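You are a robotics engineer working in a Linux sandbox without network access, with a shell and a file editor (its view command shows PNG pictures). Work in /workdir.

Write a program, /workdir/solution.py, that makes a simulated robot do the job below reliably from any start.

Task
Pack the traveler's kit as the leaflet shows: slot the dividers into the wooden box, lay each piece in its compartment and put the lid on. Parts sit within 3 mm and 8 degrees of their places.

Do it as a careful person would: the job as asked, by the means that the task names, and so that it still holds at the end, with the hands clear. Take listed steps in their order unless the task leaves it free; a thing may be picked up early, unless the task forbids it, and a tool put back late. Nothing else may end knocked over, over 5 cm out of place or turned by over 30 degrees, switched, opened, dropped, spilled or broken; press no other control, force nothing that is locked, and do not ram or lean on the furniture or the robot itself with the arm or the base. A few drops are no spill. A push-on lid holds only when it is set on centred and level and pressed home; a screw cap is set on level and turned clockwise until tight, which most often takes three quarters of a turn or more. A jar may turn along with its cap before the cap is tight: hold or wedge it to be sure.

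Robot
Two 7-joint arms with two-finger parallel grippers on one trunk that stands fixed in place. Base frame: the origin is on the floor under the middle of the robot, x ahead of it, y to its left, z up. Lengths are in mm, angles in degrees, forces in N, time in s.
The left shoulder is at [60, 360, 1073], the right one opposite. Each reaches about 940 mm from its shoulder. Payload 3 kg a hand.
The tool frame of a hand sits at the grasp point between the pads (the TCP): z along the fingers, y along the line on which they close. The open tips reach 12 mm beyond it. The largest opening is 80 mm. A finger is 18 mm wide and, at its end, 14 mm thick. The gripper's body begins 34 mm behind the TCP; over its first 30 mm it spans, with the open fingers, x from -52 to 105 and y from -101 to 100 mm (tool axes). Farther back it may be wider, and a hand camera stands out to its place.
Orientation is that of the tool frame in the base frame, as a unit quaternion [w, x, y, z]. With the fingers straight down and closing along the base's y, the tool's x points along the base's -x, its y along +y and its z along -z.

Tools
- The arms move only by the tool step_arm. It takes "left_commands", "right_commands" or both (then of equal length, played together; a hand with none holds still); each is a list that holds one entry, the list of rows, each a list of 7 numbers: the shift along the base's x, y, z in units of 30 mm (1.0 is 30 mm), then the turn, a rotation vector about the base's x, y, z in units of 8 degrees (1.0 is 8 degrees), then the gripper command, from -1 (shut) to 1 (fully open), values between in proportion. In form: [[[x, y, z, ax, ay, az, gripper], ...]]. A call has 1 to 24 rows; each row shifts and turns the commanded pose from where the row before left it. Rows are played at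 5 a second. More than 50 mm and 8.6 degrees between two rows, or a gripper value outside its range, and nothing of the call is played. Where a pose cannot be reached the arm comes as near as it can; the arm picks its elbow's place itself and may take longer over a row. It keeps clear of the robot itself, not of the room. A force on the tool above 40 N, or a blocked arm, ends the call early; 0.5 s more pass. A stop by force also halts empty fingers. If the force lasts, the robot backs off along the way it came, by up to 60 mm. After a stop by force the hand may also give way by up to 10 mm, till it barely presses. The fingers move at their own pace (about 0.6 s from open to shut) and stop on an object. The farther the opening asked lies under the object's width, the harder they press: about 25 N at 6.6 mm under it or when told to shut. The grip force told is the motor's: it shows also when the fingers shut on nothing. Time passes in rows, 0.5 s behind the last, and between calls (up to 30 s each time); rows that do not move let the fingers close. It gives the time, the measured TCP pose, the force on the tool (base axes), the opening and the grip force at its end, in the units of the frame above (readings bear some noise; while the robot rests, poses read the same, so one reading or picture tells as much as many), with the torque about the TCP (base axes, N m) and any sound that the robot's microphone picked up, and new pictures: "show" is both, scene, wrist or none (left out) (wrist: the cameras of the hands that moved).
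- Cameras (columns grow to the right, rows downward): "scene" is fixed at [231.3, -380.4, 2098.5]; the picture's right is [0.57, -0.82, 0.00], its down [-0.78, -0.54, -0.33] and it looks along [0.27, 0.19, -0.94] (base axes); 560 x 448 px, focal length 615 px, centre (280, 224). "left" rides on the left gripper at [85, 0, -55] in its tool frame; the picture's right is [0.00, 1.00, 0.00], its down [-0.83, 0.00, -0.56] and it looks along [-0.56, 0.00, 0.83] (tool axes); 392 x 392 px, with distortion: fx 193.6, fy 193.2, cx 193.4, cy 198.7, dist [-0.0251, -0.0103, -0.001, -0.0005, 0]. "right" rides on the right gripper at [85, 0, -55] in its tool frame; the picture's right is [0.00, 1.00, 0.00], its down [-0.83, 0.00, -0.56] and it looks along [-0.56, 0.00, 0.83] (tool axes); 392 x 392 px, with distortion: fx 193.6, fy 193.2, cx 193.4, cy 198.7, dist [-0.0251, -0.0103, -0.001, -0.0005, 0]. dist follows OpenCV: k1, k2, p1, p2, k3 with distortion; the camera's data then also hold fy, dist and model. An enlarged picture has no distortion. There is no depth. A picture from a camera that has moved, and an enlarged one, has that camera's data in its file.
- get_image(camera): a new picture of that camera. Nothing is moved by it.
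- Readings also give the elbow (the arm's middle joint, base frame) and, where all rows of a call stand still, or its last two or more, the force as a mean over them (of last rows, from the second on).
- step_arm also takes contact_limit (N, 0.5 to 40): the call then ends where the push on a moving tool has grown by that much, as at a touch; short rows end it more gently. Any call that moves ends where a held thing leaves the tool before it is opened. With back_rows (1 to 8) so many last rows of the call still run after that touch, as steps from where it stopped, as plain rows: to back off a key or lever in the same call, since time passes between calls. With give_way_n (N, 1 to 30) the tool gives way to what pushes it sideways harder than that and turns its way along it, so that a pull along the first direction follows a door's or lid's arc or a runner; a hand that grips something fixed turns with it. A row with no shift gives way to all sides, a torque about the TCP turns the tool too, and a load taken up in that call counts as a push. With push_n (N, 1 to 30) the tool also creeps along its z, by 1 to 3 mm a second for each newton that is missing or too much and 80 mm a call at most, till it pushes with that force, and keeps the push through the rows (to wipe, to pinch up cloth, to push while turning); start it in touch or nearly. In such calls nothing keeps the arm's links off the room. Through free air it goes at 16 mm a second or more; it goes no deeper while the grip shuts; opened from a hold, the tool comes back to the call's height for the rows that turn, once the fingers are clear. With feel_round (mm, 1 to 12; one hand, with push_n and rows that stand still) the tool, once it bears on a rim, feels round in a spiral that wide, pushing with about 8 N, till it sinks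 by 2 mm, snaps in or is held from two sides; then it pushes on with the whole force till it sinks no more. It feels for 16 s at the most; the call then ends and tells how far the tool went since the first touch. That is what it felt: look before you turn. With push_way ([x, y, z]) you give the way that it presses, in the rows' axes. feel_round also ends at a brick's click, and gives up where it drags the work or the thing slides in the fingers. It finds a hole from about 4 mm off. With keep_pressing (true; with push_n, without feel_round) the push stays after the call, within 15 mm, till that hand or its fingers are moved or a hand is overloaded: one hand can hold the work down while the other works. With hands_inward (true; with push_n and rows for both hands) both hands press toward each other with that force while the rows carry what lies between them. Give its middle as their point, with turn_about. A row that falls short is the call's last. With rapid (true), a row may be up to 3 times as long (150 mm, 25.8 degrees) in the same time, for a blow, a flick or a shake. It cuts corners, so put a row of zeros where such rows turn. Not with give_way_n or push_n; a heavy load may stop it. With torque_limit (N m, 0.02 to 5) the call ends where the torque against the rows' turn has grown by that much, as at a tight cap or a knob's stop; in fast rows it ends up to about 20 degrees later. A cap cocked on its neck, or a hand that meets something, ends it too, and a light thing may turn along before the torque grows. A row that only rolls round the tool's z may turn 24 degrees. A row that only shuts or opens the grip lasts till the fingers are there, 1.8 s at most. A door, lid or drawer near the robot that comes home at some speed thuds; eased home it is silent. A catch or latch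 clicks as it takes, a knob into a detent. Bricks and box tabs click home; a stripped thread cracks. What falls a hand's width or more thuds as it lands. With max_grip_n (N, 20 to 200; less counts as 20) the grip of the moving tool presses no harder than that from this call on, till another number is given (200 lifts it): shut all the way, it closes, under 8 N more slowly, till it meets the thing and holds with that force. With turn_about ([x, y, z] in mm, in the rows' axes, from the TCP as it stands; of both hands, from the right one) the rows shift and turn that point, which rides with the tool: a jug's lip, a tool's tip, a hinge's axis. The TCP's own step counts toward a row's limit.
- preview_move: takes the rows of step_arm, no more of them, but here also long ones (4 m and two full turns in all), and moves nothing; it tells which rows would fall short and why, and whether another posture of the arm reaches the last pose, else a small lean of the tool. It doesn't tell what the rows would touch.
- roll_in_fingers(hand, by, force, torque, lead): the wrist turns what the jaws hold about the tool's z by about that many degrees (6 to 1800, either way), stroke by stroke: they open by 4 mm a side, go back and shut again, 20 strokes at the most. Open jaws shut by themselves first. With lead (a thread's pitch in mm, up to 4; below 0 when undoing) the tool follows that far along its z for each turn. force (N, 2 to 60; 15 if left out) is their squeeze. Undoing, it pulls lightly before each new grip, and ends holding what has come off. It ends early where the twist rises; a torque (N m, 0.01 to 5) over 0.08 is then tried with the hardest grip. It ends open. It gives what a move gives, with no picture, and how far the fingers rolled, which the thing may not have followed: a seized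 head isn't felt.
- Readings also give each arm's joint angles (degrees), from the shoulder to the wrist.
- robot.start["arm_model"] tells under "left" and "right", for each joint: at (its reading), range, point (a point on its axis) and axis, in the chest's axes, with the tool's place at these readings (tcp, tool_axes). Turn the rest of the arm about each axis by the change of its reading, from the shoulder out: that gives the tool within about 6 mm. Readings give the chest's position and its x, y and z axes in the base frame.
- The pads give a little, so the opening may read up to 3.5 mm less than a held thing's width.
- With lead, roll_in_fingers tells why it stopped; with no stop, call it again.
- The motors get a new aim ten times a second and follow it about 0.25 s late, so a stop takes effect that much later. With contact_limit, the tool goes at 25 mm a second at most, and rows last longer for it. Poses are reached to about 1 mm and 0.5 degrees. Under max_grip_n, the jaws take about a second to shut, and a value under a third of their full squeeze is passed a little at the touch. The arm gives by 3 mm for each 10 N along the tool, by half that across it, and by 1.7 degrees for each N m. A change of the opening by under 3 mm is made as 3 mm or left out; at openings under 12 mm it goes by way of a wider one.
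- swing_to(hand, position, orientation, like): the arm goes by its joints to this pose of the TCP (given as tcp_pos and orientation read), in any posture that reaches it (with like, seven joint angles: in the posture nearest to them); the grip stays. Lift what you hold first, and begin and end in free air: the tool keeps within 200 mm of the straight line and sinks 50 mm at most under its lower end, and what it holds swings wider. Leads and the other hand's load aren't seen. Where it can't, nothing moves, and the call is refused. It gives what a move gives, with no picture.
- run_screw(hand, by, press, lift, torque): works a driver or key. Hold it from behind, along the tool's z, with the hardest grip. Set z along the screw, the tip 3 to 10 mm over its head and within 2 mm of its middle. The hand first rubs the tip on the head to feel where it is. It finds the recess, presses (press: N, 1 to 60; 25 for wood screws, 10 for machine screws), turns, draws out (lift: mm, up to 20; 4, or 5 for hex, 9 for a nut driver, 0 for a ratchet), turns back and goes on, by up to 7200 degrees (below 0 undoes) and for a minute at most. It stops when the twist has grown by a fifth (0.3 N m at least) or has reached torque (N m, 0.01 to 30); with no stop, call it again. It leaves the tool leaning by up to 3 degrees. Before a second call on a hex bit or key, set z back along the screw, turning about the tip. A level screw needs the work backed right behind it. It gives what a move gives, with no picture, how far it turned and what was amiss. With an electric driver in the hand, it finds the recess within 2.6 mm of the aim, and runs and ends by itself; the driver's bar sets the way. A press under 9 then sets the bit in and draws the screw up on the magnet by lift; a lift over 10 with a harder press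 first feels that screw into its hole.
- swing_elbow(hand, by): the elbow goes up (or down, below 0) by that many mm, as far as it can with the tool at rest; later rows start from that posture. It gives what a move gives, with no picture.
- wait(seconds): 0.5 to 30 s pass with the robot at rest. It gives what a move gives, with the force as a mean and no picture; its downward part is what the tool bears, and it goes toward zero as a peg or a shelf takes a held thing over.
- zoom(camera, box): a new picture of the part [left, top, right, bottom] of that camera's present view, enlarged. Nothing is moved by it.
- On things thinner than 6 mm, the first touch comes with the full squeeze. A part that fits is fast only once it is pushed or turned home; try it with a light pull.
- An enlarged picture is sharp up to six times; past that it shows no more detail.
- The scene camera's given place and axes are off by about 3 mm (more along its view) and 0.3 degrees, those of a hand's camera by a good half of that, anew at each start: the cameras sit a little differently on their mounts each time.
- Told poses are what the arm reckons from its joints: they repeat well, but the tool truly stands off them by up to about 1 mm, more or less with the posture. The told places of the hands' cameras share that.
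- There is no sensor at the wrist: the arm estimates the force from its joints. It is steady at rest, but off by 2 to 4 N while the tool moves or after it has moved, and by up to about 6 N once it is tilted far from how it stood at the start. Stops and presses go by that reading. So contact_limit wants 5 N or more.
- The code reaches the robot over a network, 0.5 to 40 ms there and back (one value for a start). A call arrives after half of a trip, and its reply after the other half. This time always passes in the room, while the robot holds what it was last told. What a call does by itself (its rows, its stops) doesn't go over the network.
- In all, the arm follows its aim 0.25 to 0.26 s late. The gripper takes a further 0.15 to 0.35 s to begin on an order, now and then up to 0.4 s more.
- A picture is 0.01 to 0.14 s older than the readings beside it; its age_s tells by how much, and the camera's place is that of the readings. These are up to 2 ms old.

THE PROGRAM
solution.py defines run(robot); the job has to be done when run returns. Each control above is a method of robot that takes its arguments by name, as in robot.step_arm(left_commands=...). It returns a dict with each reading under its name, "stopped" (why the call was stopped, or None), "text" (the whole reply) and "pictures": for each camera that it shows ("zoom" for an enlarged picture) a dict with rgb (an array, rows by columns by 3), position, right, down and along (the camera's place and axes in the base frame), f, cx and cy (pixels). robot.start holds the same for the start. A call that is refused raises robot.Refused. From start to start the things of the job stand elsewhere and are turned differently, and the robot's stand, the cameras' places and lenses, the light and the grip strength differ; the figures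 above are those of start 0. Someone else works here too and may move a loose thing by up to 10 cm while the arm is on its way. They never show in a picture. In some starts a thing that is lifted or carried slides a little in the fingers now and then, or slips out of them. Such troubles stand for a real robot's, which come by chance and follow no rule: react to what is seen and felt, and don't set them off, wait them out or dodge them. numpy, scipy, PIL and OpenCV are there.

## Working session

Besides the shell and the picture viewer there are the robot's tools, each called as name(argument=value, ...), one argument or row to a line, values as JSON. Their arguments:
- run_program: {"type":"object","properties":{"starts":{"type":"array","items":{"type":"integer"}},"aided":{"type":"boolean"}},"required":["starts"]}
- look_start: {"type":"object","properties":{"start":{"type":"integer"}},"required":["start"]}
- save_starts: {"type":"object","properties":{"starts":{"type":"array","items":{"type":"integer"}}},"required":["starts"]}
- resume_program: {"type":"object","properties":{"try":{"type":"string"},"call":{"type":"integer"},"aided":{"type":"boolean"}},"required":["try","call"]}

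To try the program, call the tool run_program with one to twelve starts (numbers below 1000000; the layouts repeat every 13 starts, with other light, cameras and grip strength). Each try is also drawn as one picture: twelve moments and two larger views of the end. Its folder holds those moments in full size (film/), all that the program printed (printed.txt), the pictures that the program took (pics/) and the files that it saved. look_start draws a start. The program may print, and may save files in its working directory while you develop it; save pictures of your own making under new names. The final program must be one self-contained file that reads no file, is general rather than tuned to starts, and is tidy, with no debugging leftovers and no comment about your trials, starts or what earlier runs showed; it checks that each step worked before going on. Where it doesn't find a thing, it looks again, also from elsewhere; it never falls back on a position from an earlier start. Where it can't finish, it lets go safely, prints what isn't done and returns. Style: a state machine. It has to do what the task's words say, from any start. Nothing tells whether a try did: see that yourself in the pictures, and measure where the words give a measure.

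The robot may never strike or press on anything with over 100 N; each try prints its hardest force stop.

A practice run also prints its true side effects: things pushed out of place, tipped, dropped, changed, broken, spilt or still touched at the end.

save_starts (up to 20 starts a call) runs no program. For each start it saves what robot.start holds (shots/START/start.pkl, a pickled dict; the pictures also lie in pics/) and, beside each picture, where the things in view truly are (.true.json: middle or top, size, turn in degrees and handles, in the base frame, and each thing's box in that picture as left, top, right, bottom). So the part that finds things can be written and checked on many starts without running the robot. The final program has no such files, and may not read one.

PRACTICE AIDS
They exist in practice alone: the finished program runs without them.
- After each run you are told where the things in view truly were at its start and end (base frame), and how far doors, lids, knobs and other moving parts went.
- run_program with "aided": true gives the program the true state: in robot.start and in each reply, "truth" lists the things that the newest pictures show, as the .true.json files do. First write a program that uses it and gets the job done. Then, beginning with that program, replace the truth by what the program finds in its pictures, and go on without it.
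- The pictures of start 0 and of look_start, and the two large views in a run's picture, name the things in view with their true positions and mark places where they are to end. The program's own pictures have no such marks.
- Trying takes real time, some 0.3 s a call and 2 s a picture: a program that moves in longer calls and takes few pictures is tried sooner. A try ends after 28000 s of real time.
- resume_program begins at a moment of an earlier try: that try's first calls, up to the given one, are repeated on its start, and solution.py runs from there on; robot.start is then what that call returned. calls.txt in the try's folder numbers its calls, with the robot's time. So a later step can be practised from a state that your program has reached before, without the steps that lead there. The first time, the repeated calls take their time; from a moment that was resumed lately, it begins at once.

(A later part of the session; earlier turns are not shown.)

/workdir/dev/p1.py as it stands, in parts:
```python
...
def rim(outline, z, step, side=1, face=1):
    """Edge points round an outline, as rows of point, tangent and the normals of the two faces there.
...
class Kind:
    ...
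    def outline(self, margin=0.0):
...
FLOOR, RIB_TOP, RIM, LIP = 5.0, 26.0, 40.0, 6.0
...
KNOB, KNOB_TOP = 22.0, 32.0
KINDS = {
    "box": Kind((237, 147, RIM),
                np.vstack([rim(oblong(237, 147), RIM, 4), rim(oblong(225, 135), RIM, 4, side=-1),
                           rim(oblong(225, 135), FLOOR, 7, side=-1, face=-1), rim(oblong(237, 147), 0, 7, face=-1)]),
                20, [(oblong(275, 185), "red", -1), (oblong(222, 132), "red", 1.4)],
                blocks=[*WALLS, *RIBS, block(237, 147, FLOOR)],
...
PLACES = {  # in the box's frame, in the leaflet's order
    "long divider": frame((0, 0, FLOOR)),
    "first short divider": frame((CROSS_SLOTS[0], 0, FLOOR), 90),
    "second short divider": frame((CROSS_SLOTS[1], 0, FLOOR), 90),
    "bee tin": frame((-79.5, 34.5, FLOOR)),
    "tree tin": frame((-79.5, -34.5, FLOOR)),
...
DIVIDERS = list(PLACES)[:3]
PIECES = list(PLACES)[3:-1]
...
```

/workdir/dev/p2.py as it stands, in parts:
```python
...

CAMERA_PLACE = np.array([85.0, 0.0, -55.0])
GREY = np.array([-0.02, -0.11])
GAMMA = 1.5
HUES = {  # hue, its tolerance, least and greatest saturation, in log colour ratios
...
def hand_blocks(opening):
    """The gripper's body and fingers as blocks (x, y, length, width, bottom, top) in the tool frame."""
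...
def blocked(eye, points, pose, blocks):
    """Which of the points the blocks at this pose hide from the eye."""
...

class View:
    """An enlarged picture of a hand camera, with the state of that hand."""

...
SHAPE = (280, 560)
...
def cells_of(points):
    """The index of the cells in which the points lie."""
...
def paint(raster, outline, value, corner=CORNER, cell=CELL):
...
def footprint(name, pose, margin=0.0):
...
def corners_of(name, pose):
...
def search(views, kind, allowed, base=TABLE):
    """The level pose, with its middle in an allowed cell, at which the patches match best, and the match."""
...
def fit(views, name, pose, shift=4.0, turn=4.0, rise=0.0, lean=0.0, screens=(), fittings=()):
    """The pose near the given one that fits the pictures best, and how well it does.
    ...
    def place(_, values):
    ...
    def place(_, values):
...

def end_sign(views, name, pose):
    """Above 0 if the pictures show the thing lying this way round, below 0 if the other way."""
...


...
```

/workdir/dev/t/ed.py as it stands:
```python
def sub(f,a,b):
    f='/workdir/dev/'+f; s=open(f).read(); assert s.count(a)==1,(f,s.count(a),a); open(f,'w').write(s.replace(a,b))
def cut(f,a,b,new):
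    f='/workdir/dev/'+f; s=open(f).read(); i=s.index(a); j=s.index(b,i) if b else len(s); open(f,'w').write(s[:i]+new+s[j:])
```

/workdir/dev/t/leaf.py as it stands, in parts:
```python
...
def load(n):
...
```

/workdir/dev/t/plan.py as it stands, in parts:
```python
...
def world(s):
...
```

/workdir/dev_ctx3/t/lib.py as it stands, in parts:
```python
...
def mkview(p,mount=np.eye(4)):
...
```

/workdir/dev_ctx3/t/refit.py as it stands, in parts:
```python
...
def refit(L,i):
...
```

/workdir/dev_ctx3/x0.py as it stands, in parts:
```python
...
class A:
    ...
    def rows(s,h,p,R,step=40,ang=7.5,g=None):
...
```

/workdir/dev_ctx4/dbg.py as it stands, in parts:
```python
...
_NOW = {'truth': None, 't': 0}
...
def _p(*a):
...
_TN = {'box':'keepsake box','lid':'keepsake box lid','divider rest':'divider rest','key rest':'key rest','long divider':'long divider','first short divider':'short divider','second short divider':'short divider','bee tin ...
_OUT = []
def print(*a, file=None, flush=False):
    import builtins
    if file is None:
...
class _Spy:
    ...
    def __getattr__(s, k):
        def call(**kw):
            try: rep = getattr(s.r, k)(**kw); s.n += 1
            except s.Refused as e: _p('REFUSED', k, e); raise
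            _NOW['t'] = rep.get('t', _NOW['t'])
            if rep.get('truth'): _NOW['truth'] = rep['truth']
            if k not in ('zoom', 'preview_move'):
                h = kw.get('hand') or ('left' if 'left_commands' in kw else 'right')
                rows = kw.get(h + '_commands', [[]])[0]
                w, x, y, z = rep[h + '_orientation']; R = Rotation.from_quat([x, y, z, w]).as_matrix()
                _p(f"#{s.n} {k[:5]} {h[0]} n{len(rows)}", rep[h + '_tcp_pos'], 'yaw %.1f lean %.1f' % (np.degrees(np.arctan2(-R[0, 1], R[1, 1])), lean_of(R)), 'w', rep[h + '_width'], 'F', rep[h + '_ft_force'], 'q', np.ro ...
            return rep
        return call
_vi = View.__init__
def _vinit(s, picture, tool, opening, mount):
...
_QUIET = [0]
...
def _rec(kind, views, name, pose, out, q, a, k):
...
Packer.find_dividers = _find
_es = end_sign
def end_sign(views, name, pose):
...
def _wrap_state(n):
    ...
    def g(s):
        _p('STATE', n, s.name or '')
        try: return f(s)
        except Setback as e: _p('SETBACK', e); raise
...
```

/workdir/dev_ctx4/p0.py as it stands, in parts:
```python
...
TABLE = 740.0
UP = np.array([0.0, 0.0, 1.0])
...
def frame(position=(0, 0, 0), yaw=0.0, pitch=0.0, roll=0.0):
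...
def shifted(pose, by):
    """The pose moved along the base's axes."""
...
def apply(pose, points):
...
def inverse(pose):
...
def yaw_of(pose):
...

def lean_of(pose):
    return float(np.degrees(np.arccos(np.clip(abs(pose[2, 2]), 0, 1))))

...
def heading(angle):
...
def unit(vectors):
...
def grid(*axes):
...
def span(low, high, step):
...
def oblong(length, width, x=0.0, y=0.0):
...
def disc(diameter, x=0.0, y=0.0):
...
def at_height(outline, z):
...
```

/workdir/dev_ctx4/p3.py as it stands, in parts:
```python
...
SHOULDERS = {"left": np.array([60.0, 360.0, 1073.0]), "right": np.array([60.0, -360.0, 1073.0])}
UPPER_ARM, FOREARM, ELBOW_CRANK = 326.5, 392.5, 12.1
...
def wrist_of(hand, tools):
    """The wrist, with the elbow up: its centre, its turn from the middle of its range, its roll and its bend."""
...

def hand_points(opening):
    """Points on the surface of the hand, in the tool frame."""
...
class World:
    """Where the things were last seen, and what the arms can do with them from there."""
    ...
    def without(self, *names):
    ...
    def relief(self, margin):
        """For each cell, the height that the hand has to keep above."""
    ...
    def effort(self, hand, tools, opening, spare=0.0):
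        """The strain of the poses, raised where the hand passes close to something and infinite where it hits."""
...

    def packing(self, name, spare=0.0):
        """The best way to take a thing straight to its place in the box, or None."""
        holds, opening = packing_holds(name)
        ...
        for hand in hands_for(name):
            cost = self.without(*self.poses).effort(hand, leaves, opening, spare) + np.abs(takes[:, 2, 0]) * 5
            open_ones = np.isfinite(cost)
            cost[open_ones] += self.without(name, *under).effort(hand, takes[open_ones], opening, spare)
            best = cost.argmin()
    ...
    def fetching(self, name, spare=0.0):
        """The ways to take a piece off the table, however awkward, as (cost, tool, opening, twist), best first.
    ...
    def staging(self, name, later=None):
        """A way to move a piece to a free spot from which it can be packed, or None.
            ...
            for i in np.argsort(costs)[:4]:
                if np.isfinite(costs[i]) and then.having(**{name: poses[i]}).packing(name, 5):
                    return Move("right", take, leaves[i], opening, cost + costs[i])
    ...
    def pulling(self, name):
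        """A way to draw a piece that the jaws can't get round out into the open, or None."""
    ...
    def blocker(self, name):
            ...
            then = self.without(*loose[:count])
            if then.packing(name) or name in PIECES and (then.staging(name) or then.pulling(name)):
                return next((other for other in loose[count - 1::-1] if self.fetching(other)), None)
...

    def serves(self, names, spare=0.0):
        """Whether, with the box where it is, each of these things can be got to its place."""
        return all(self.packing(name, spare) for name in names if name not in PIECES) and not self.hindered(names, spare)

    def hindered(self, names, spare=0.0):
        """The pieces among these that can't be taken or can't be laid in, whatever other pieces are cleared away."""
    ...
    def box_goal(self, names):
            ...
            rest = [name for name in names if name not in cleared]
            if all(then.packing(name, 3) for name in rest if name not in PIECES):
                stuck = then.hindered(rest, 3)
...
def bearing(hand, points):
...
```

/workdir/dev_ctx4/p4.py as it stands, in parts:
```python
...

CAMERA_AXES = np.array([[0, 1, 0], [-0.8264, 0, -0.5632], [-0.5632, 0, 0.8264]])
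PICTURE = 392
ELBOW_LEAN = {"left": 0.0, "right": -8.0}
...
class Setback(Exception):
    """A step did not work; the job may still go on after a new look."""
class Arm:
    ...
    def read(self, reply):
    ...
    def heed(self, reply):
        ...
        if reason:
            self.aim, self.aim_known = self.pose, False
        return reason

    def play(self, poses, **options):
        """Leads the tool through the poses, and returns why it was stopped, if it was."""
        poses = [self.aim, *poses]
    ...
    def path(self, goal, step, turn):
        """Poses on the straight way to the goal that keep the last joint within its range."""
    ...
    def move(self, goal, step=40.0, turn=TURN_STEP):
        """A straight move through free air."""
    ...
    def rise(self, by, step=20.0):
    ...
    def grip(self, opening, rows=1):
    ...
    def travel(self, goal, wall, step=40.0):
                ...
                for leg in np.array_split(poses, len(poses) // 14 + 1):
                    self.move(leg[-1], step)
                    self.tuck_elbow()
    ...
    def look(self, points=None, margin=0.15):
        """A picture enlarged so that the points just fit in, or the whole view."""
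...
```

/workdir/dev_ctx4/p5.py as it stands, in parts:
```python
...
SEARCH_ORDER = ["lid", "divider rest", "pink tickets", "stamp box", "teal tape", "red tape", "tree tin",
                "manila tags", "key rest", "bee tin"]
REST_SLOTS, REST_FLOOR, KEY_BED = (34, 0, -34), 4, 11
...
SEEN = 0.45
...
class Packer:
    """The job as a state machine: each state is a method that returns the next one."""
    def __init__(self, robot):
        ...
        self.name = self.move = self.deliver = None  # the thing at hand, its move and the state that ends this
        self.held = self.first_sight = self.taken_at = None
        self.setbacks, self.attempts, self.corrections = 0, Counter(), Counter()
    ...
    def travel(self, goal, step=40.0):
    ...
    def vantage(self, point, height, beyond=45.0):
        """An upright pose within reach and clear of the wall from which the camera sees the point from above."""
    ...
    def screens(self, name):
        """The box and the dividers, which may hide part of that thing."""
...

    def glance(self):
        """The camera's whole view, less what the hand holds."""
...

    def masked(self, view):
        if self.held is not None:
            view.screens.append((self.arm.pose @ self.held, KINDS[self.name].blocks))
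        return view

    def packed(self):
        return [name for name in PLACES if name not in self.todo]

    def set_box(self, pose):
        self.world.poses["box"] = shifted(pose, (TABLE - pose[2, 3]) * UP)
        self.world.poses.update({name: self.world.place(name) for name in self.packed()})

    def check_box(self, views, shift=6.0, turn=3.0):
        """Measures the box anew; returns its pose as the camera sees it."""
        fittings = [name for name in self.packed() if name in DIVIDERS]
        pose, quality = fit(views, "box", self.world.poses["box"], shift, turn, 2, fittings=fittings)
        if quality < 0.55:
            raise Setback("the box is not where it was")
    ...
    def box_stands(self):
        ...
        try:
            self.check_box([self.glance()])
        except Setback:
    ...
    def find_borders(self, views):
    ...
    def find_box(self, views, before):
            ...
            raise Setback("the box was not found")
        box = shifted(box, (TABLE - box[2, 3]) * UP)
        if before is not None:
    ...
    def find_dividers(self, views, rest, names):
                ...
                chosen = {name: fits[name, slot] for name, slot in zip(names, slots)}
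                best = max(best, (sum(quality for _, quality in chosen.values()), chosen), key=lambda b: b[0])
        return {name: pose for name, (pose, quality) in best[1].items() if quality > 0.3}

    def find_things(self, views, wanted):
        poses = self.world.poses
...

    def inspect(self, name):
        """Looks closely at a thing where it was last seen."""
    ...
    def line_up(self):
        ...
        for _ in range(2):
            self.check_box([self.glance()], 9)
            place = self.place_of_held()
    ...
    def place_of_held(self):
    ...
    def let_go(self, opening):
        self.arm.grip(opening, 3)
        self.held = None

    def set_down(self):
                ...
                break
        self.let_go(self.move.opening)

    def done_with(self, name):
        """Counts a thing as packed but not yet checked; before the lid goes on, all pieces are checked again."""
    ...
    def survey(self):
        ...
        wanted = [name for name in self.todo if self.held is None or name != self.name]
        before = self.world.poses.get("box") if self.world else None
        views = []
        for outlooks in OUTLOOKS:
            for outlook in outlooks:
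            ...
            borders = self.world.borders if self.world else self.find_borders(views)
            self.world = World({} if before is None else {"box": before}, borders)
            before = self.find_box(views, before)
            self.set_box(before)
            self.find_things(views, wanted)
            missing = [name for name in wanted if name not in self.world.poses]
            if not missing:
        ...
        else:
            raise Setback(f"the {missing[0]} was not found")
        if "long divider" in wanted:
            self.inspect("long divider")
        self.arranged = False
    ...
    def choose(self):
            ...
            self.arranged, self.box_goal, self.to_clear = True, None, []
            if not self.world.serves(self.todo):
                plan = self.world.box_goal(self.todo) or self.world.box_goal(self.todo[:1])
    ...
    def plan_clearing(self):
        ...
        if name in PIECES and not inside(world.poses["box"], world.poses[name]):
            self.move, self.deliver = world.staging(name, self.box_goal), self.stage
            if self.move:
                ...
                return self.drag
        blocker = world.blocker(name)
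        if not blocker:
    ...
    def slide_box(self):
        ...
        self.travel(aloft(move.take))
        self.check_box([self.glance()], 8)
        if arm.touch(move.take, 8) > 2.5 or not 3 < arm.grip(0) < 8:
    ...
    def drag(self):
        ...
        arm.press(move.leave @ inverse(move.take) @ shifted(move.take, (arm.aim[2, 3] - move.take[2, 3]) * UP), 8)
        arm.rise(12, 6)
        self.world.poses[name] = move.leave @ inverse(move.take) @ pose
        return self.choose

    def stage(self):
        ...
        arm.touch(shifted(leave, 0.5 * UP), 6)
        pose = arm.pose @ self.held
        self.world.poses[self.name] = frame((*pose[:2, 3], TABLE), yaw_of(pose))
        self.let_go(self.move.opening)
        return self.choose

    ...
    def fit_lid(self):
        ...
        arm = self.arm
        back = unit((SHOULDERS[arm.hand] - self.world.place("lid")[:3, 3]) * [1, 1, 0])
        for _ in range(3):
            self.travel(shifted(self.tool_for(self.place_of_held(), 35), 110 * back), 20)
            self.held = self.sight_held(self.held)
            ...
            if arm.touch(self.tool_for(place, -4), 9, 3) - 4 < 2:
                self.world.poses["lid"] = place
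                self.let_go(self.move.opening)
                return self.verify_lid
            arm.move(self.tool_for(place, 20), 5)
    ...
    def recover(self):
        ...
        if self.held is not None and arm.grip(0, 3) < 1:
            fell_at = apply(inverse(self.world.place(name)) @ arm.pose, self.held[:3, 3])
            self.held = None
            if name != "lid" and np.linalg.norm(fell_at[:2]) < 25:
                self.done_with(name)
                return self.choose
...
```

```bash
cd /workdir; cat > /tmp/e.py <<'E'
exec(open('/workdir/dev/t/ed.py').read())
# seeing
sub('p4.py','''CAMERA_AXES = np.array([[0, 1, 0], [-0.8264, 0, -0.5632], [-0.5632, 0, 0.8264]])
''','')
sub('p2.py','''CAMERA_PLACE = np.array([85.0, 0.0, -55.0])
''','''CAMERA_PLACE = np.array([85.0, 0.0, -55.0])
CAMERA_AXES = np.array([[0, 1, 0], [-0.8264, 0, -0.5632], [-0.5632, 0, 0.8264]])
''')
sub('p2.py','''class View:''','''def in_sight(tool, points, screens):
    """Which points the camera would see, past the (pose, blocks) screens, with the hand at this pose."""
    local = (apply(inverse(tool), points) - CAMERA_PLACE) @ CAMERA_AXES.T
    seen = (np.abs(local[:, :2]) < 0.9 * local[:, 2:]).all(1)
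    for pose, blocks in [(tool, hand_blocks(20)), *screens]:
        seen &= ~blocked(apply(tool, CAMERA_PLACE), points, pose, blocks)
    return seen


class View:''')
# planning
sub('p3.py','''def hand_points(opening):''','''def drawn_in(hand, tool):
    """The pose, drawn towards the shoulder till it lies well within reach."""
    way = wrist_of(hand, tool)[0] - SHOULDERS[hand]
    excess = np.linalg.norm(way[:2]) - np.sqrt((UPPER_ARM + FOREARM - 6) ** 2 - way[2] ** 2)
    return shifted(tool, -max(excess, 0) * unit(way * [1, 1, 0]))


def hand_points(opening):''')
sub('p3.py','''    def packing(self, name, spare=0.0):
        """The best way to take a thing straight to its place in the box, or None."""''','''    def packing(self, name, spare=(0.0, 0.0)):
        """The best way to take a thing straight to its place in the box, or None; spare is for each end of it."""''')
sub('p3.py','effort(hand, leaves, opening, spare) + np.abs','effort(hand, leaves, opening, spare[1]) + np.abs')
sub('p3.py','effort(hand, takes[open_ones], opening, spare)','effort(hand, takes[open_ones], opening, spare[0])')
sub('p3.py','.packing(name, 5):','.packing(name, (5, 0)):')
sub('p3.py','''        return all(self.packing(name, spare) for name in names if name not in PIECES) and not self.hindered(names, spare)
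''','''        return (all(self.packing(name, (0, spare)) for name in names if name not in PIECES)
                and not self.hindered(names, spare))
''')
sub('p3.py','then.packing(name, 3) for','then.packing(name, (3, 3)) for')
sub('p3.py','''            if then.packing(name) or name in PIECES and (then.staging(name) or then.pulling(name)):''','''            if then.packing(name) or name in PIECES and (then.staging if then.fetching(name) else then.pulling)(name):''')
sub('p3.py','''    def serves(self''','''    def peephole(self, hand, over, held):
        """A pose of the hand, near the one over the box, from which its camera sees the box past the held lid."""
        edges = rim(KINDS["box"].outline(), RIM, 4)

        def merit(tool):
            corners = corners_of("lid", tool @ held)
            if np.isinf(self.effort(hand, tool[None], KNOB, 3)) or (corners[:, 2] < self.room[cells_of(corners)] + 15).any():
                return -1
            seen = in_sight(tool, apply(self.poses["box"], edges[:, :3]), [(tool @ held, KINDS["lid"].blocks)])
            return min(*(seen @ np.abs(edges[:, 3:5])), 20)

        ways = grid((110, 150), bearing(hand, over[:3, 3]) + np.array([180, 150, 210, 120, 240, 90, 270]))
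        return max((shifted(over, length * heading(way)) for length, way in ways), key=merit)

    def serves(self''')
# arm
sub('p4.py','''            self.aim, self.aim_known = self.pose, False
        return reason
''','''            self.aim, self.aim_known = self.pose, False
            if "left the tool" in reason:
                raise Setback("the held thing slipped out of the fingers")
        return reason
''')
sub('p4.py','self.move(leg[-1], step)','self.move(drawn_in(self.hand, leg[-1]), step)')
# job
sub('p5.py','''    def check_box(self, views, shift=6.0, turn=3.0):''','''    def check_box(self, shift=6.0, turn=3.0, least=0.55):''')
sub('p5.py','''fit(views, "box", self.world.poses["box"], shift, turn, 2, fittings=fittings)
        if quality < 0.55:''','''fit([self.masked(self.arm.look())], "box", self.world.poses["box"], shift, turn, 2, fittings=fittings)
        if quality < least:''')
cut('p5.py','    def glance(self)','    def packed(self)','''    def masked(self, view):
        """The view, less what the hand holds."""
        if self.held is not None:
            view.screens.append((self.arm.pose @ self.held, KINDS[self.name].blocks))
        return view

''')
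s=open('/workdir/dev/p5.py').read()
s=s.replace('self.check_box([self.glance()], 8)','self.check_box(8, least=0.2)').replace('check_box([self.glance()], ','check_box(').replace('check_box([self.glance()])','check_box()')
open('/workdir/dev/p5.py','w').write(s)
cut('p5.py','    def find_things(self','    def inspect(self','''    def find_things(self, views, wanted, known):
        """Looks for each thing where it is known to have been, then all over the table."""
        poses, free = self.world.poses, np.uint8(self.world.inset > 0)
        paint(free, footprint("box", poses["box"], 8), 0)

        def confirm(name, guess, least):
            pose, quality = fit(views, name, guess, 6, 6 if KINDS[name].turn else 0)
            if quality > least:
                poses[name] = pose
                paint(free, footprint(name, pose, 10), 0)
            return quality > least

        names = [name for name in SEARCH_ORDER if name in wanted or "rest" in name]
        for name in [name for name in names if not (name in known and confirm(name, known[name], 0.55))]:
            untried = free.copy()
            for _ in range(3):
                guess, match = search(views, KINDS[name], untried > 0)
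                if match < 0.3 or confirm(name, guess, 0.3):
                    break
                paint(untried, footprint(name, guess, 10), 0)
        dividers = [name for name in DIVIDERS if name in wanted]
        if dividers and "divider rest" in poses:
            poses.update(self.find_dividers(views, poses["divider rest"], dividers))

''')
sub('p5.py','''        before = self.world.poses.get("box") if self.world else None
        views = []
''','''        known, views = self.world.poses if self.world else {}, []
''')
sub('p5.py','''            self.world = World({} if before is None else {"box": before}, borders)
            before = self.find_box(views, before)
            self.set_box(before)
            self.find_things(views, wanted)
''','''            self.world = World(known, borders)
            box = self.find_box(views, known.get("box"))
            self.world = World({}, borders)
            self.set_box(box)
            self.find_things(views, wanted, known)
            known = {**known, **self.world.poses}
''')
sub('p5.py','if not self.world.serves(self.todo):','if not self.world.serves(self.todo, 2):')
cut('p5.py','''            self.move, self.deliver = world.staging(name, self.box_goal), self.stage''','''        blocker = world.blocker''','''            graspable = world.fetching(name)
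            self.move = world.staging(name, self.box_goal) if graspable else world.pulling(name)
            if self.move and graspable:
                self.deliver = self.stage
                return self.fetch
            if self.move:
                self.arranged = self.box_goal is None
                return self.drag
''')
sub('p5.py','''        arm.rise(12, 6)
        self.world.poses[name] = move.leave @ inverse(move.take) @ pose
''','''        drawn = arm.pose @ inverse(move.take) @ pose
        self.world.poses[name] = frame((*drawn[:2, 3], pose[2, 3]), yaw_of(drawn))
        arm.rise(12, 6)
''')
sub('p5.py','''        back = unit((SHOULDERS[arm.hand] - self.world.place("lid")[:3, 3]) * [1, 1, 0])
''','')
sub('p5.py','''shifted(self.tool_for(self.place_of_held(), 35), 110 * back), 20)''','''self.world.peephole(arm.hand, self.tool_for(self.place_of_held(), 35), self.held), 20)''')
E
python3 /tmp/e.py; grep -n "check_box\|glance" dev/p5.py; python3 - <<'E'
import re,glob,collections
d=collections.defaultdict(list)
for f in glob.glob('/workdir/runs/02[02]*/log.txt')+glob.glob('/workdir/runs/019*/log.txt'):
    for l in open(f):
        m=re.search(r'fit\d+ (.*) v\[\d+, .*?\] q([\d.]+)',l)
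        if m: d[m[1]].append(float(m[2]))
for k,v in d.items(): print(k,len(v),sorted(v)[:8])
E
```

```text
85:    def check_box(self, shift=6.0, turn=3.0, least=0.55):
97:            self.check_box()
209:            self.check_box(9)
365:        self.check_box()
371:        self.check_box(8, least=0.2)
379:        self.check_box(15, 8)
465:        self.check_box()
496:        self.check_box()
516:        off = self.measure_packed(name, self.check_box() @ PLACES[name])
548:            self.check_box()
box 112 [0.21, 0.43, 0.55, 0.56, 0.57, 0.57, 0.57, 0.58]
lid 111 [0.51, 0.57, 0.6, 0.61, 0.62, 0.64, 0.64, 0.68]
divider rest 111 [0.13, 0.14, 0.14, 0.15, 0.15, 0.16, 0.18, 0.18]
pink tickets 90 [0.37, 0.39, 0.39, 0.39, 0.41, 0.43, 0.45, 0.47]
stamp box 88 [0.44, 0.45, 0.45, 0.45, 0.45, 0.45, 0.45, 0.45]
teal tape 70 [0.73, 0.74, 0.76, 0.82, 0.82, 0.82, 0.83, 0.83]
red tape 89 [0.55, 0.55, 0.56, 0.56, 0.57, 0.57, 0.57, 0.58]
tree tin 57 [0.64, 0.64, 0.68, 0.69, 0.69, 0.69, 0.69, 0.69]
manila tags 75 [0.68, 0.71, 0.73, 0.75, 0.77, 0.78, 0.79, 0.8]
key rest 111 [0.53, 0.56, 0.56, 0.58, 0.63, 0.63, 0.63, 0.64]
bee tin 67 [0.31, 0.32, 0.35, 0.37, 0.4, 0.4, 0.41, 0.41]
```

```bash
cd /workdir; cat > /tmp/e.py <<'E'
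exec(open('/workdir/dev/t/ed.py').read())
sub('p2.py','''def end_sign(views''','''def rummage(views, name, start, ground, screens):
    """The pose and fit of a thing that fell from the start pose onto the ground, given as a height for each cell."""
    kind, start = KINDS[name], frame((*start[:2, 3], 0), yaw_of(start))
    tries = []
    if name in DIVIDERS or name == "key":
        for x, y in grid((-16, 0, 16), (-32, -16, 0, 16, 32)):
            spot = start @ frame((x, y, 0))
            heights = ground[cells_of(apply(spot, grid(span(-0.4, 0.4, 0.03) * kind.size[0], [0], [0])))]
            for guess in (shifted(spot, z * UP) for z in {heights.min(), heights.max()}):
                tries.append(fit(views, name, guess, 9, 10, 4, (6, 0), screens))
                if name in DIVIDERS:
                    tries.append(fit(views, name, guess @ frame((0, 11, 1.5), roll=90), (9, 4), 6, 9, (10, 12), screens))
    if name not in DIVIDERS:
        near = paint(np.zeros(SHAPE, np.uint8), disc(220, *start[:2, 3]), 1) > 0
        for base in TABLE + np.array([0, 10, 22, 38]):
            guess = search(views, kind, near, base)[0]
            tries.append(fit(views, name, guess, 7, 8 if kind.turn else 0, 7, (12, 0 if name == "key" else 12), screens))
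    return max(tries, key=lambda found: found[1])


def end_sign(views''')
sub('p5.py','''            pose, quality = fit(views, name, guess, 6, 6 if KINDS[name].turn else 0)
            if quality > least:
                poses[name] = pose
                paint(free, footprint(name, pose, 10), 0)
            return quality > least

        names = [name for name in SEARCH_ORDER if name in wanted or "rest" in name]
        for name in [name for name in names if not (name in known and confirm(name, known[name], 0.55))]:
            untried = free.copy()
            for _ in range(3):
                guess, match = search(views, KINDS[name], untried > 0)
                if match < 0.3 or confirm(name, guess, 0.3):
                    break
                paint(untried, footprint(name, guess, 10), 0)
''','''            pose, quality = fit(views, name, guess, 6, 6 if KINDS[name].turn else 0)
            if quality > least:
                poses[name] = pose
                paint(free, footprint(name, pose, 10), 0)
            return quality > least

        names = [name for name in SEARCH_ORDER if name in wanted or "rest" in name]
        for name in [name for name in names if not (name in known and confirm(name, known[name], 0.55))]:
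            if name == "key" and "key rest" in poses:
                if any(confirm(name, poses["key rest"] @ frame(KEY_BED * UP, yaw), SEEN) for yaw in (0, 180)):
                    continue
            untried = free.copy()
            for _ in range(3):
                guess, match = search(views, KINDS[name], untried > 0)
                if match < 0.3 or confirm(name, guess, 0.25):
                    break
                paint(untried, footprint(name, guess, 10), 0)
''')
sub('p5.py','''"manila tags", "key rest", "bee tin"]''','''"manila tags", "key rest", "bee tin", "key"]''')
sub('p5.py','''                best = max(best, (sum(quality for _, quality in chosen.values()), chosen), key=lambda b: b[0])
''','''                merit = sum(chosen[name][1] * (1 + rank / 100) for rank, name in enumerate(names))  # last ones first
                best = max(best, (merit, chosen), key=lambda entry: entry[0])
''')
sub('p5.py','''    def inspect(self''','''    def find_stray(self, name):
        """Looks from two sides round where the fingers last lost a thing, which may lie on top of others."""
        start, views = self.parted_at, []
        area = apply(start, at_height(oblong(KINDS[name].size[0] + 100, 130), TABLE - start[2, 3]))
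        for side in (-45, 45):
            self.travel(self.vantage(apply(start, (0, side, 0)), 190))
            views.append(self.arm.look(area, 0))
        ground = np.maximum(self.world.relief(0) - 2, TABLE)
        pose, quality = rummage(views, name, start, ground, self.screens(name))
        if quality > SEEN:
            self.world.poses[name] = pose

    def inspect(self''')
sub('p5.py','''            known = {**known, **self.world.poses}
''','''            if self.held is None and self.parted_at is not None and self.name in set(wanted) - set(self.world.poses):
                self.find_stray(self.name)
            known = {**known, **self.world.poses}
''')
sub('p5.py','self.held = self.first_sight = self.taken_at = None','self.held = self.first_sight = self.taken_at = self.parted_at = None')
sub('p5.py','''        self.arm.grip(opening, 3)
        self.held = None
''','''        self.parted_at, self.held = self.arm.pose @ self.held, None
        self.arm.grip(opening, 3)
''')
sub('p5.py','''            fell_at = apply(inverse(self.world.place(name)) @ arm.pose, self.held[:3, 3])
            self.held = None
            if name != "lid" and np.linalg.norm(fell_at[:2]) < 25:
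''','''            self.let_go(self.move.opening)
            if name != "lid" and np.linalg.norm((self.parted_at - self.world.place(name))[:2, 3]) < 25:
''')
E
python3 /tmp/e.py; cat > dev/t/svreg.py <<'E'
# replays find_things on logged survey pictures
exec(open('/workdir/dev/t/refit.py').read().split("\nif __name__")[0])
import os
_fit=fit
for r in sorted(sum((glob.glob(f'/workdir/runs/{n}*') for n in sys.argv[1:]),[])):
    L=pickle.load(open(r+'/log.pkl','rb'))
    f=[f for f in L['fits'] if f['name']=='key rest'][0]
    for v in f['views']: L['pics'][v]['rgb']=cv2.imdecode(L['pics'][v]['png'],1)
    vs=[mkview(L['pics'][v],f['mount']) for v in f['views']]
    P=Packer.__new__(Packer); P.todo=list(PLACES); P.world=World({},P.find_borders(vs))
    P.set_box(L['fits'][0]['out']); Q=[]
    def fit(views,name,*a,**k):
        o,q=_fit(views,name,*a,**k)
        if name not in DIVIDERS: Q.append('%s %.2f'%(name[:3],q))
        return o,q
    t=time.time(); P.find_things(vs,list(PLACES),{})
    T=sum((L['pics'][v]['truth'] for v in f['views']),[]); bad=[]
    for n in PLACES:
        if n not in P.world.poses: bad.append(n+' missing'); continue
        e=min([np.hypot(*(P.world.poses[n][:2,3]-t_['centre'][:2])) for t_ in T if t_['name']==TN[n]] or [-9])
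        if abs(e)>4: bad.append('%s %.0f'%(n,e))
    print(os.path.basename(r),'%.0fs'%(time.time()-t),' '.join(Q),bad,np.round(P.world.borders['near'][:2,3]))
E
export OMP_NUM_THREADS=1; python3 dev/t/svreg.py 022 > /tmp/a.txt & python3 dev/t/svreg.py 020; wait; cat /tmp/a.txt
```

```text
020_start0 6s lid 1.00 div 0.77 pin 0.82 sta 0.64 tea 0.85 red 0.72 tre 0.77 man 0.71 key 0.76 bee 0.55 key 0.40 key 0.56 ['bee tin 4'] [ 552. -150.]
020_start10 6s lid 0.95 div 0.72 pin 0.96 sta 0.64 tea 0.91 red 0.82 tre 0.90 man 0.81 key 0.84 bee 0.61 key 0.37 key 0.52 [] [ 550. -150.]
020_start11 6s lid 0.93 div 0.66 pin 0.82 sta 0.71 tea 0.83 red 0.83 tre 0.68 man 0.91 key 0.80 bee 0.42 key 0.46 [] [ 550. -150.]
020_start12 6s lid 0.98 div 0.67 pin 0.97 sta 0.79 tea 0.96 red 0.79 tre 0.72 man 0.90 key 0.79 bee 0.54 key 0.47 [] [ 550. -150.]
020_start2 7s lid 1.00 div 0.79 pin 0.90 sta 0.82 tea 0.95 red 0.81 tre 0.73 man 0.91 key 0.83 bee 0.57 key 0.37 key 0.57 [] [ 552. -150.]
020_start5 6s lid 1.00 div 0.60 pin 0.90 sta 0.45 tea 1.00 red 0.88 tre 0.74 man 0.98 key 0.82 bee 0.62 key 0.38 key 0.53 [] [ 552. -150.]
020_start6 6s lid 0.99 div 0.76 pin 0.93 sta 0.74 tea 0.94 red 0.77 tre 0.85 man 0.92 key 0.84 bee 0.63 key 0.46 [] [ 552. -150.]
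020_start7 6s lid 0.91 div 0.74 pin 0.90 sta 0.71 tea 0.96 red 0.75 tre 0.69 man 0.90 key 0.79 bee 0.31 key 0.47 [] [ 550. -150.]
022_start14 7s lid 0.99 div 0.52 pin 1.00 sta 0.62 tea 0.83 red 0.82 tre 0.70 man 0.92 key 0.80 bee 0.61 key 0.28 key 0.41 key 0.48 ['key 459'] [ 550. -150.]
022_start16 6s lid 0.98 div 0.73 pin 0.88 sta 0.53 tea 0.91 red 0.88 tre 0.64 man 0.92 key 0.77 bee 0.53 key 0.44 key 0.60 [] [ 550. -150.]
022_start17 7s lid 0.97 div 0.74 pin 0.87 sta 0.58 tea 0.90 red 0.74 tre 0.83 man 0.90 key 0.81 bee 0.62 key 0.40 key 0.55 [] [ 550. -150.]
022_start19 6s lid 1.00 div 0.75 pin 0.92 sta 0.62 tea 0.87 red 0.74 tre 0.86 man 0.92 key 0.81 bee 0.66 key 0.38 key 0.54 [] [ 550. -150.]
022_start20 6s lid 0.96 div 0.75 pin 0.88 sta 0.46 tea 0.89 red 0.60 tre 0.78 man 0.89 key 0.78 bee 0.50 key 0.31 key 0.52 [] [ 550. -150.]
022_start21 6s lid 1.00 div 0.69 pin 0.92 sta 0.55 tea 0.93 red 0.68 tre 0.79 man 0.96 key 0.83 bee 0.84 key 0.35 key 0.56 [] [ 552. -150.]
022_start22 6s lid 1.00 div 0.76 pin 0.95 sta 0.55 tea 0.93 red 0.82 tre 0.69 man 0.97 key 0.79 bee 0.50 key 0.34 key 0.51 [] [ 550. -150.]
022_start24 6s lid 0.72 div 0.66 pin 0.82 sta 0.56 tea 0.84 red 0.55 tre 0.71 man 0.88 key 0.56 bee 0.43 key 0.49 ['stamp box 4'] [ 550. -150.]
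```

```bash
cd /workdir; cat > /tmp/e.py <<'E'
exec(open('/workdir/dev/t/ed.py').read())
sub('p5.py','''            if name == "key" and "key rest" in poses:
                if any(confirm(name, poses["key rest"] @ frame(KEY_BED * UP, yaw), SEEN) for yaw in (0, 180)):
                    continue
''','')
sub('p5.py','''"bee tin", "key"]''','''"bee tin"]''')
sub('p5.py','''            poses.update(self.find_dividers(views, poses["divider rest"], dividers))
''','''            poses.update(self.find_dividers(views, poses["divider rest"], dividers))
        if "key" in wanted and "key rest" in poses:  # too thin to be seen from afar; a close look comes later
            poses["key"] = known.get("key", shifted(poses["key rest"], KEY_BED * UP))
''')
cut('p5.py','    def find_stray','''        for side in (-45''','''    def find_stray(self, name, last):
        """Looks closely from two sides round where a thing was last; it may have fallen on top of others."""
        last, views = frame((*last[:2, 3], TABLE), yaw_of(last)), []
        area = apply(last, at_height(disc(max(KINDS[name].size[0], 160) + 80), 0))
''')
cut('p5.py','''            self.travel(self.vantage(apply(start''','    def inspect(self','''            self.travel(self.vantage(apply(last, (0, side, 0)), 190))
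            views.append(self.arm.look(area, 0))
        ground = np.maximum(self.world.without(name).relief(0) - 2, TABLE)
        pose, quality = rummage(views, name, last, ground, self.screens(name))
        if quality > SEEN:
            self.world.poses[name] = pose

''')
sub('p5.py','''            if self.held is None and self.parted_at is not None and self.name in set(wanted) - set(self.world.poses):
                self.find_stray(self.name)
''','''            if self.name in wanted and self.name in known and (self.name == "key" or self.name not in self.world.poses):
                self.find_stray(self.name, known[self.name])
''')
sub('p5.py','''        else:
            raise Setback(f"the {missing[0]} was not found")
''','''        else:
            self.world.poses = known
            raise Setback(f"the {missing[0]} was not found")
''')
sub('p5.py','self.held = self.first_sight = self.taken_at = self.parted_at = None','self.held = self.first_sight = self.taken_at = None')
sub('p5.py','self.parted_at, self.held = self.arm.pose @ self.held, None','self.world.poses[self.name], self.held = self.arm.pose @ self.held, None')
sub('p5.py','''            if name != "lid" and np.linalg.norm((self.parted_at - self.world.place(name))[:2, 3]) < 25:''',
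'''            if name in PIECES and np.linalg.norm((self.world.poses[name] - self.world.place(name))[:2, 3]) < 25:''')
sub('p5.py','''        pose = arm.pose @ self.held
        self.world.poses[self.name] = frame((*pose[:2, 3], TABLE), yaw_of(pose))
        self.let_go(self.move.opening)
''','''        self.let_go(self.move.opening)
        self.world.poses[self.name] = laid_on(TABLE, self.world.poses[self.name])
''')
sub('p5.py','''        drawn = arm.pose @ inverse(move.take) @ pose
        self.world.poses[name] = frame((*drawn[:2, 3], pose[2, 3]), yaw_of(drawn))
''','''        self.world.poses[name] = laid_on(pose[2, 3], arm.pose @ inverse(move.take) @ pose)
''')
sub('p5.py','last, views = frame((*last[:2, 3], TABLE), yaw_of(last)), []','last, views = laid_on(TABLE, last), []')
sub('p2.py','frame((*start[:2, 3], 0), yaw_of(start))','laid_on(0, start)')
sub('p5.py','''                self.world.poses["lid"] = place
                self.let_go(self.move.opening)
''','''                self.let_go(self.move.opening)
                self.world.poses["lid"] = place
''')
sub('p0.py','''def lean_of(pose):''','''def laid_on(z, pose):
    """The pose made level, at that height."""
    return frame((*pose[:2, 3], z), yaw_of(pose))


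def lean_of(pose):''')
sub('p5.py','shifted(pose, (TABLE - pose[2, 3]) * UP)','laid_on(TABLE, pose)')
sub('p5.py','box = shifted(box, (TABLE - box[2, 3]) * UP)','box = laid_on(TABLE, box)')
# dbg: injection of drops
sub('dbg.py','''        def call(**kw):
            try: rep = getattr(s.r, k)(**kw); s.n += 1
''','''        def call(**kw):
            P = _NOW.get('P')
            if k == 'step_arm' and P is not None and P.held is not None and _INJ and P.name == _INJ[0][0] and _NOW['state'] == _INJ[0][1]:
                _INJ[0][2] -= len(kw[P.arm.hand + '_commands'][0])
                if _INJ[0][2] <= 0:
                    h = P.arm.hand + '_commands'; rows = kw[h][0]; rows = rows[:max(len(rows) + _INJ[0][2], 1)]
                    _p('INJECT', _INJ.pop(0)); w = P.arm.width
                    s.r.step_arm(**{h: [rows + [[0] * 6 + [(w + 9) / 40 - 1]] * 3]})
                    rep = s.r.step_arm(**{h: [[[0] * 6 + [-1]] * 3]}); s.n += 2
                    rep['stopped'] = 'the held thing left the tool'; _NOW['t'] = rep['t']
                    return rep
            try: rep = getattr(s.r, k)(**kw); s.n += 1
''')
sub('dbg.py','''_OUT = []
''','''_OUT = []
_INJ = []
''')
sub('dbg.py','''        _p('STATE', n, s.name or '')
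''','''        _p('STATE', n, s.name or ''); _NOW['P'] = s; _NOW['state'] = n
''')
sub('dbg.py','''_es = end_sign''','''_rum = rummage
def rummage(views, name, start, *a):
    _QUIET[0] += 1
    try: out, q = _rum(views, name, start, *a)
    finally: _QUIET[0] -= 1
    _rec('rummage', views, name, start, out, q, a, {})
    return out, q
_es = end_sign''')
E
python3 /tmp/e.py; dev/t/planall.sh 2>&1 | tail -16; dev/build.sh dbg
```

```text
0 True 6s slide [-32.  20.] 0; stage stamp  yaw45/t0/c0.3 tw0 ->[ 630. -300.]; stage manila yaw-50/t9/c1.6 tw0 ->[ 690. -450.]; lid yaw171/t16/c1.9
1 True 15s slide [-40. -40.] 35; stage bee ti yaw1/t18/c2.0 tw0 ->[ 750. -460.]; stage teal t yaw192/t36/c7.1 tw0 ->[683.  -1.]; lid yaw105/t34/c3.9
2 True 5s stage bee ti yaw11/t0/c0.0 tw0 ->[ 720. -410.]; slide [-80.   0.] 0; stage tree t yaw-72/t0/c0.0 tw0 ->[ 700. -440.]; lid yaw168/t22/c2.7
3 True 6s slide [-24. -10.] 5; stage bee ti yaw180/t21/c4.6 tw0 ->[ 839. -419.]; stage teal t yaw155/t33/c3.4 tw0 ->[ 836. -418.]; stage manila yaw4/t9/c1.1 tw0 ->[ 840. -340.]; lid yaw161/t22/c2.7
4 True 3s stage bee ti yaw-4/t15/c1.5 tw0 ->[ 720. -510.]; stage stamp  yaw-96/t0/c1.3 tw0 ->[ 640. -560.]; stage pink t yaw136/t6/c0.6 tw0 ->[ 820. -540.]; lid yaw216/t28/c4.0
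5 True 1s stage bee ti yaw9/t15/c1.3 tw0 ->[ 840. -340.]; stage stamp  yaw-50/t12/c3.7 tw-24 ->[ 830. -460.]; lid yaw170/t22/c2.9
6 True 6s slide [-32.   0.] 10; stage bee ti yaw-8/t12/c1.0 tw0 ->[ 840. -440.]; stage red ta yaw195/t36/c7.2 tw0 ->[ 833. -289.]; lid yaw173/t16/c1.9
7 True 5s slide [-8.  0.] 15; stage teal t yaw7/t12/c1.0 tw0 ->[ 840. -310.]; stage red ta yaw166/t39/c5.4 tw0 ->[ 834. -437.]; lid yaw157/t22/c3.6
8 True 6s slide [-48.  10.] -5; stage bee ti yaw-62/t0/c0.1 tw0 ->[ 710. -460.]; stage stamp  yaw14/t0/c0.3 tw0 ->[620.  -0.]; stage manila yaw169/t33/c6.8 tw36 ->[ 836. -338.]; stage red ta yaw-7/t6/c0.5 tw0 ->[ 840. -440.]; lid yaw156/t22/c3.5
9 True 3s slide [-32.  20.] 20; stage bee ti yaw179/t27/c4.8 tw0 ->[ 838. -399.]; NOSTAGE manila tags; pull manila yaw-61/t25/c2.7 ->[ 836. -407.]; lid yaw159/t16/c2.2
10 True 5s stage stamp  yaw97/t0/c0.0 tw0 ->[ 800. -450.]; slide [-112.   10.] 0; stage bee ti yaw-10/t21/c2.2 tw0 ->[ 839. -281.]; lid yaw171/t16/c1.8
11 True 4s slide [-40.  10.] 45; long d yaw91/t6/c1.4; stage tree t yaw-60/t0/c0.1 tw0 ->[ 780. -460.]; stage manila yaw5/t15/c1.4 tw0 ->[ 830. -450.]; stage key yaw90/t0/c0.1 tw0 ->[ 640. -330.]; lid yaw164/t22/c3.2
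12 True 5s slide [-32.  20.] 0; stage bee ti yaw4/t18/c1.5 tw0 ->[ 840. -310.]; stage red ta yaw184/t30/c4.5 tw0 ->[ 837. -289.]; lid yaw173/t16/c1.8
2021 ../solution.py
```

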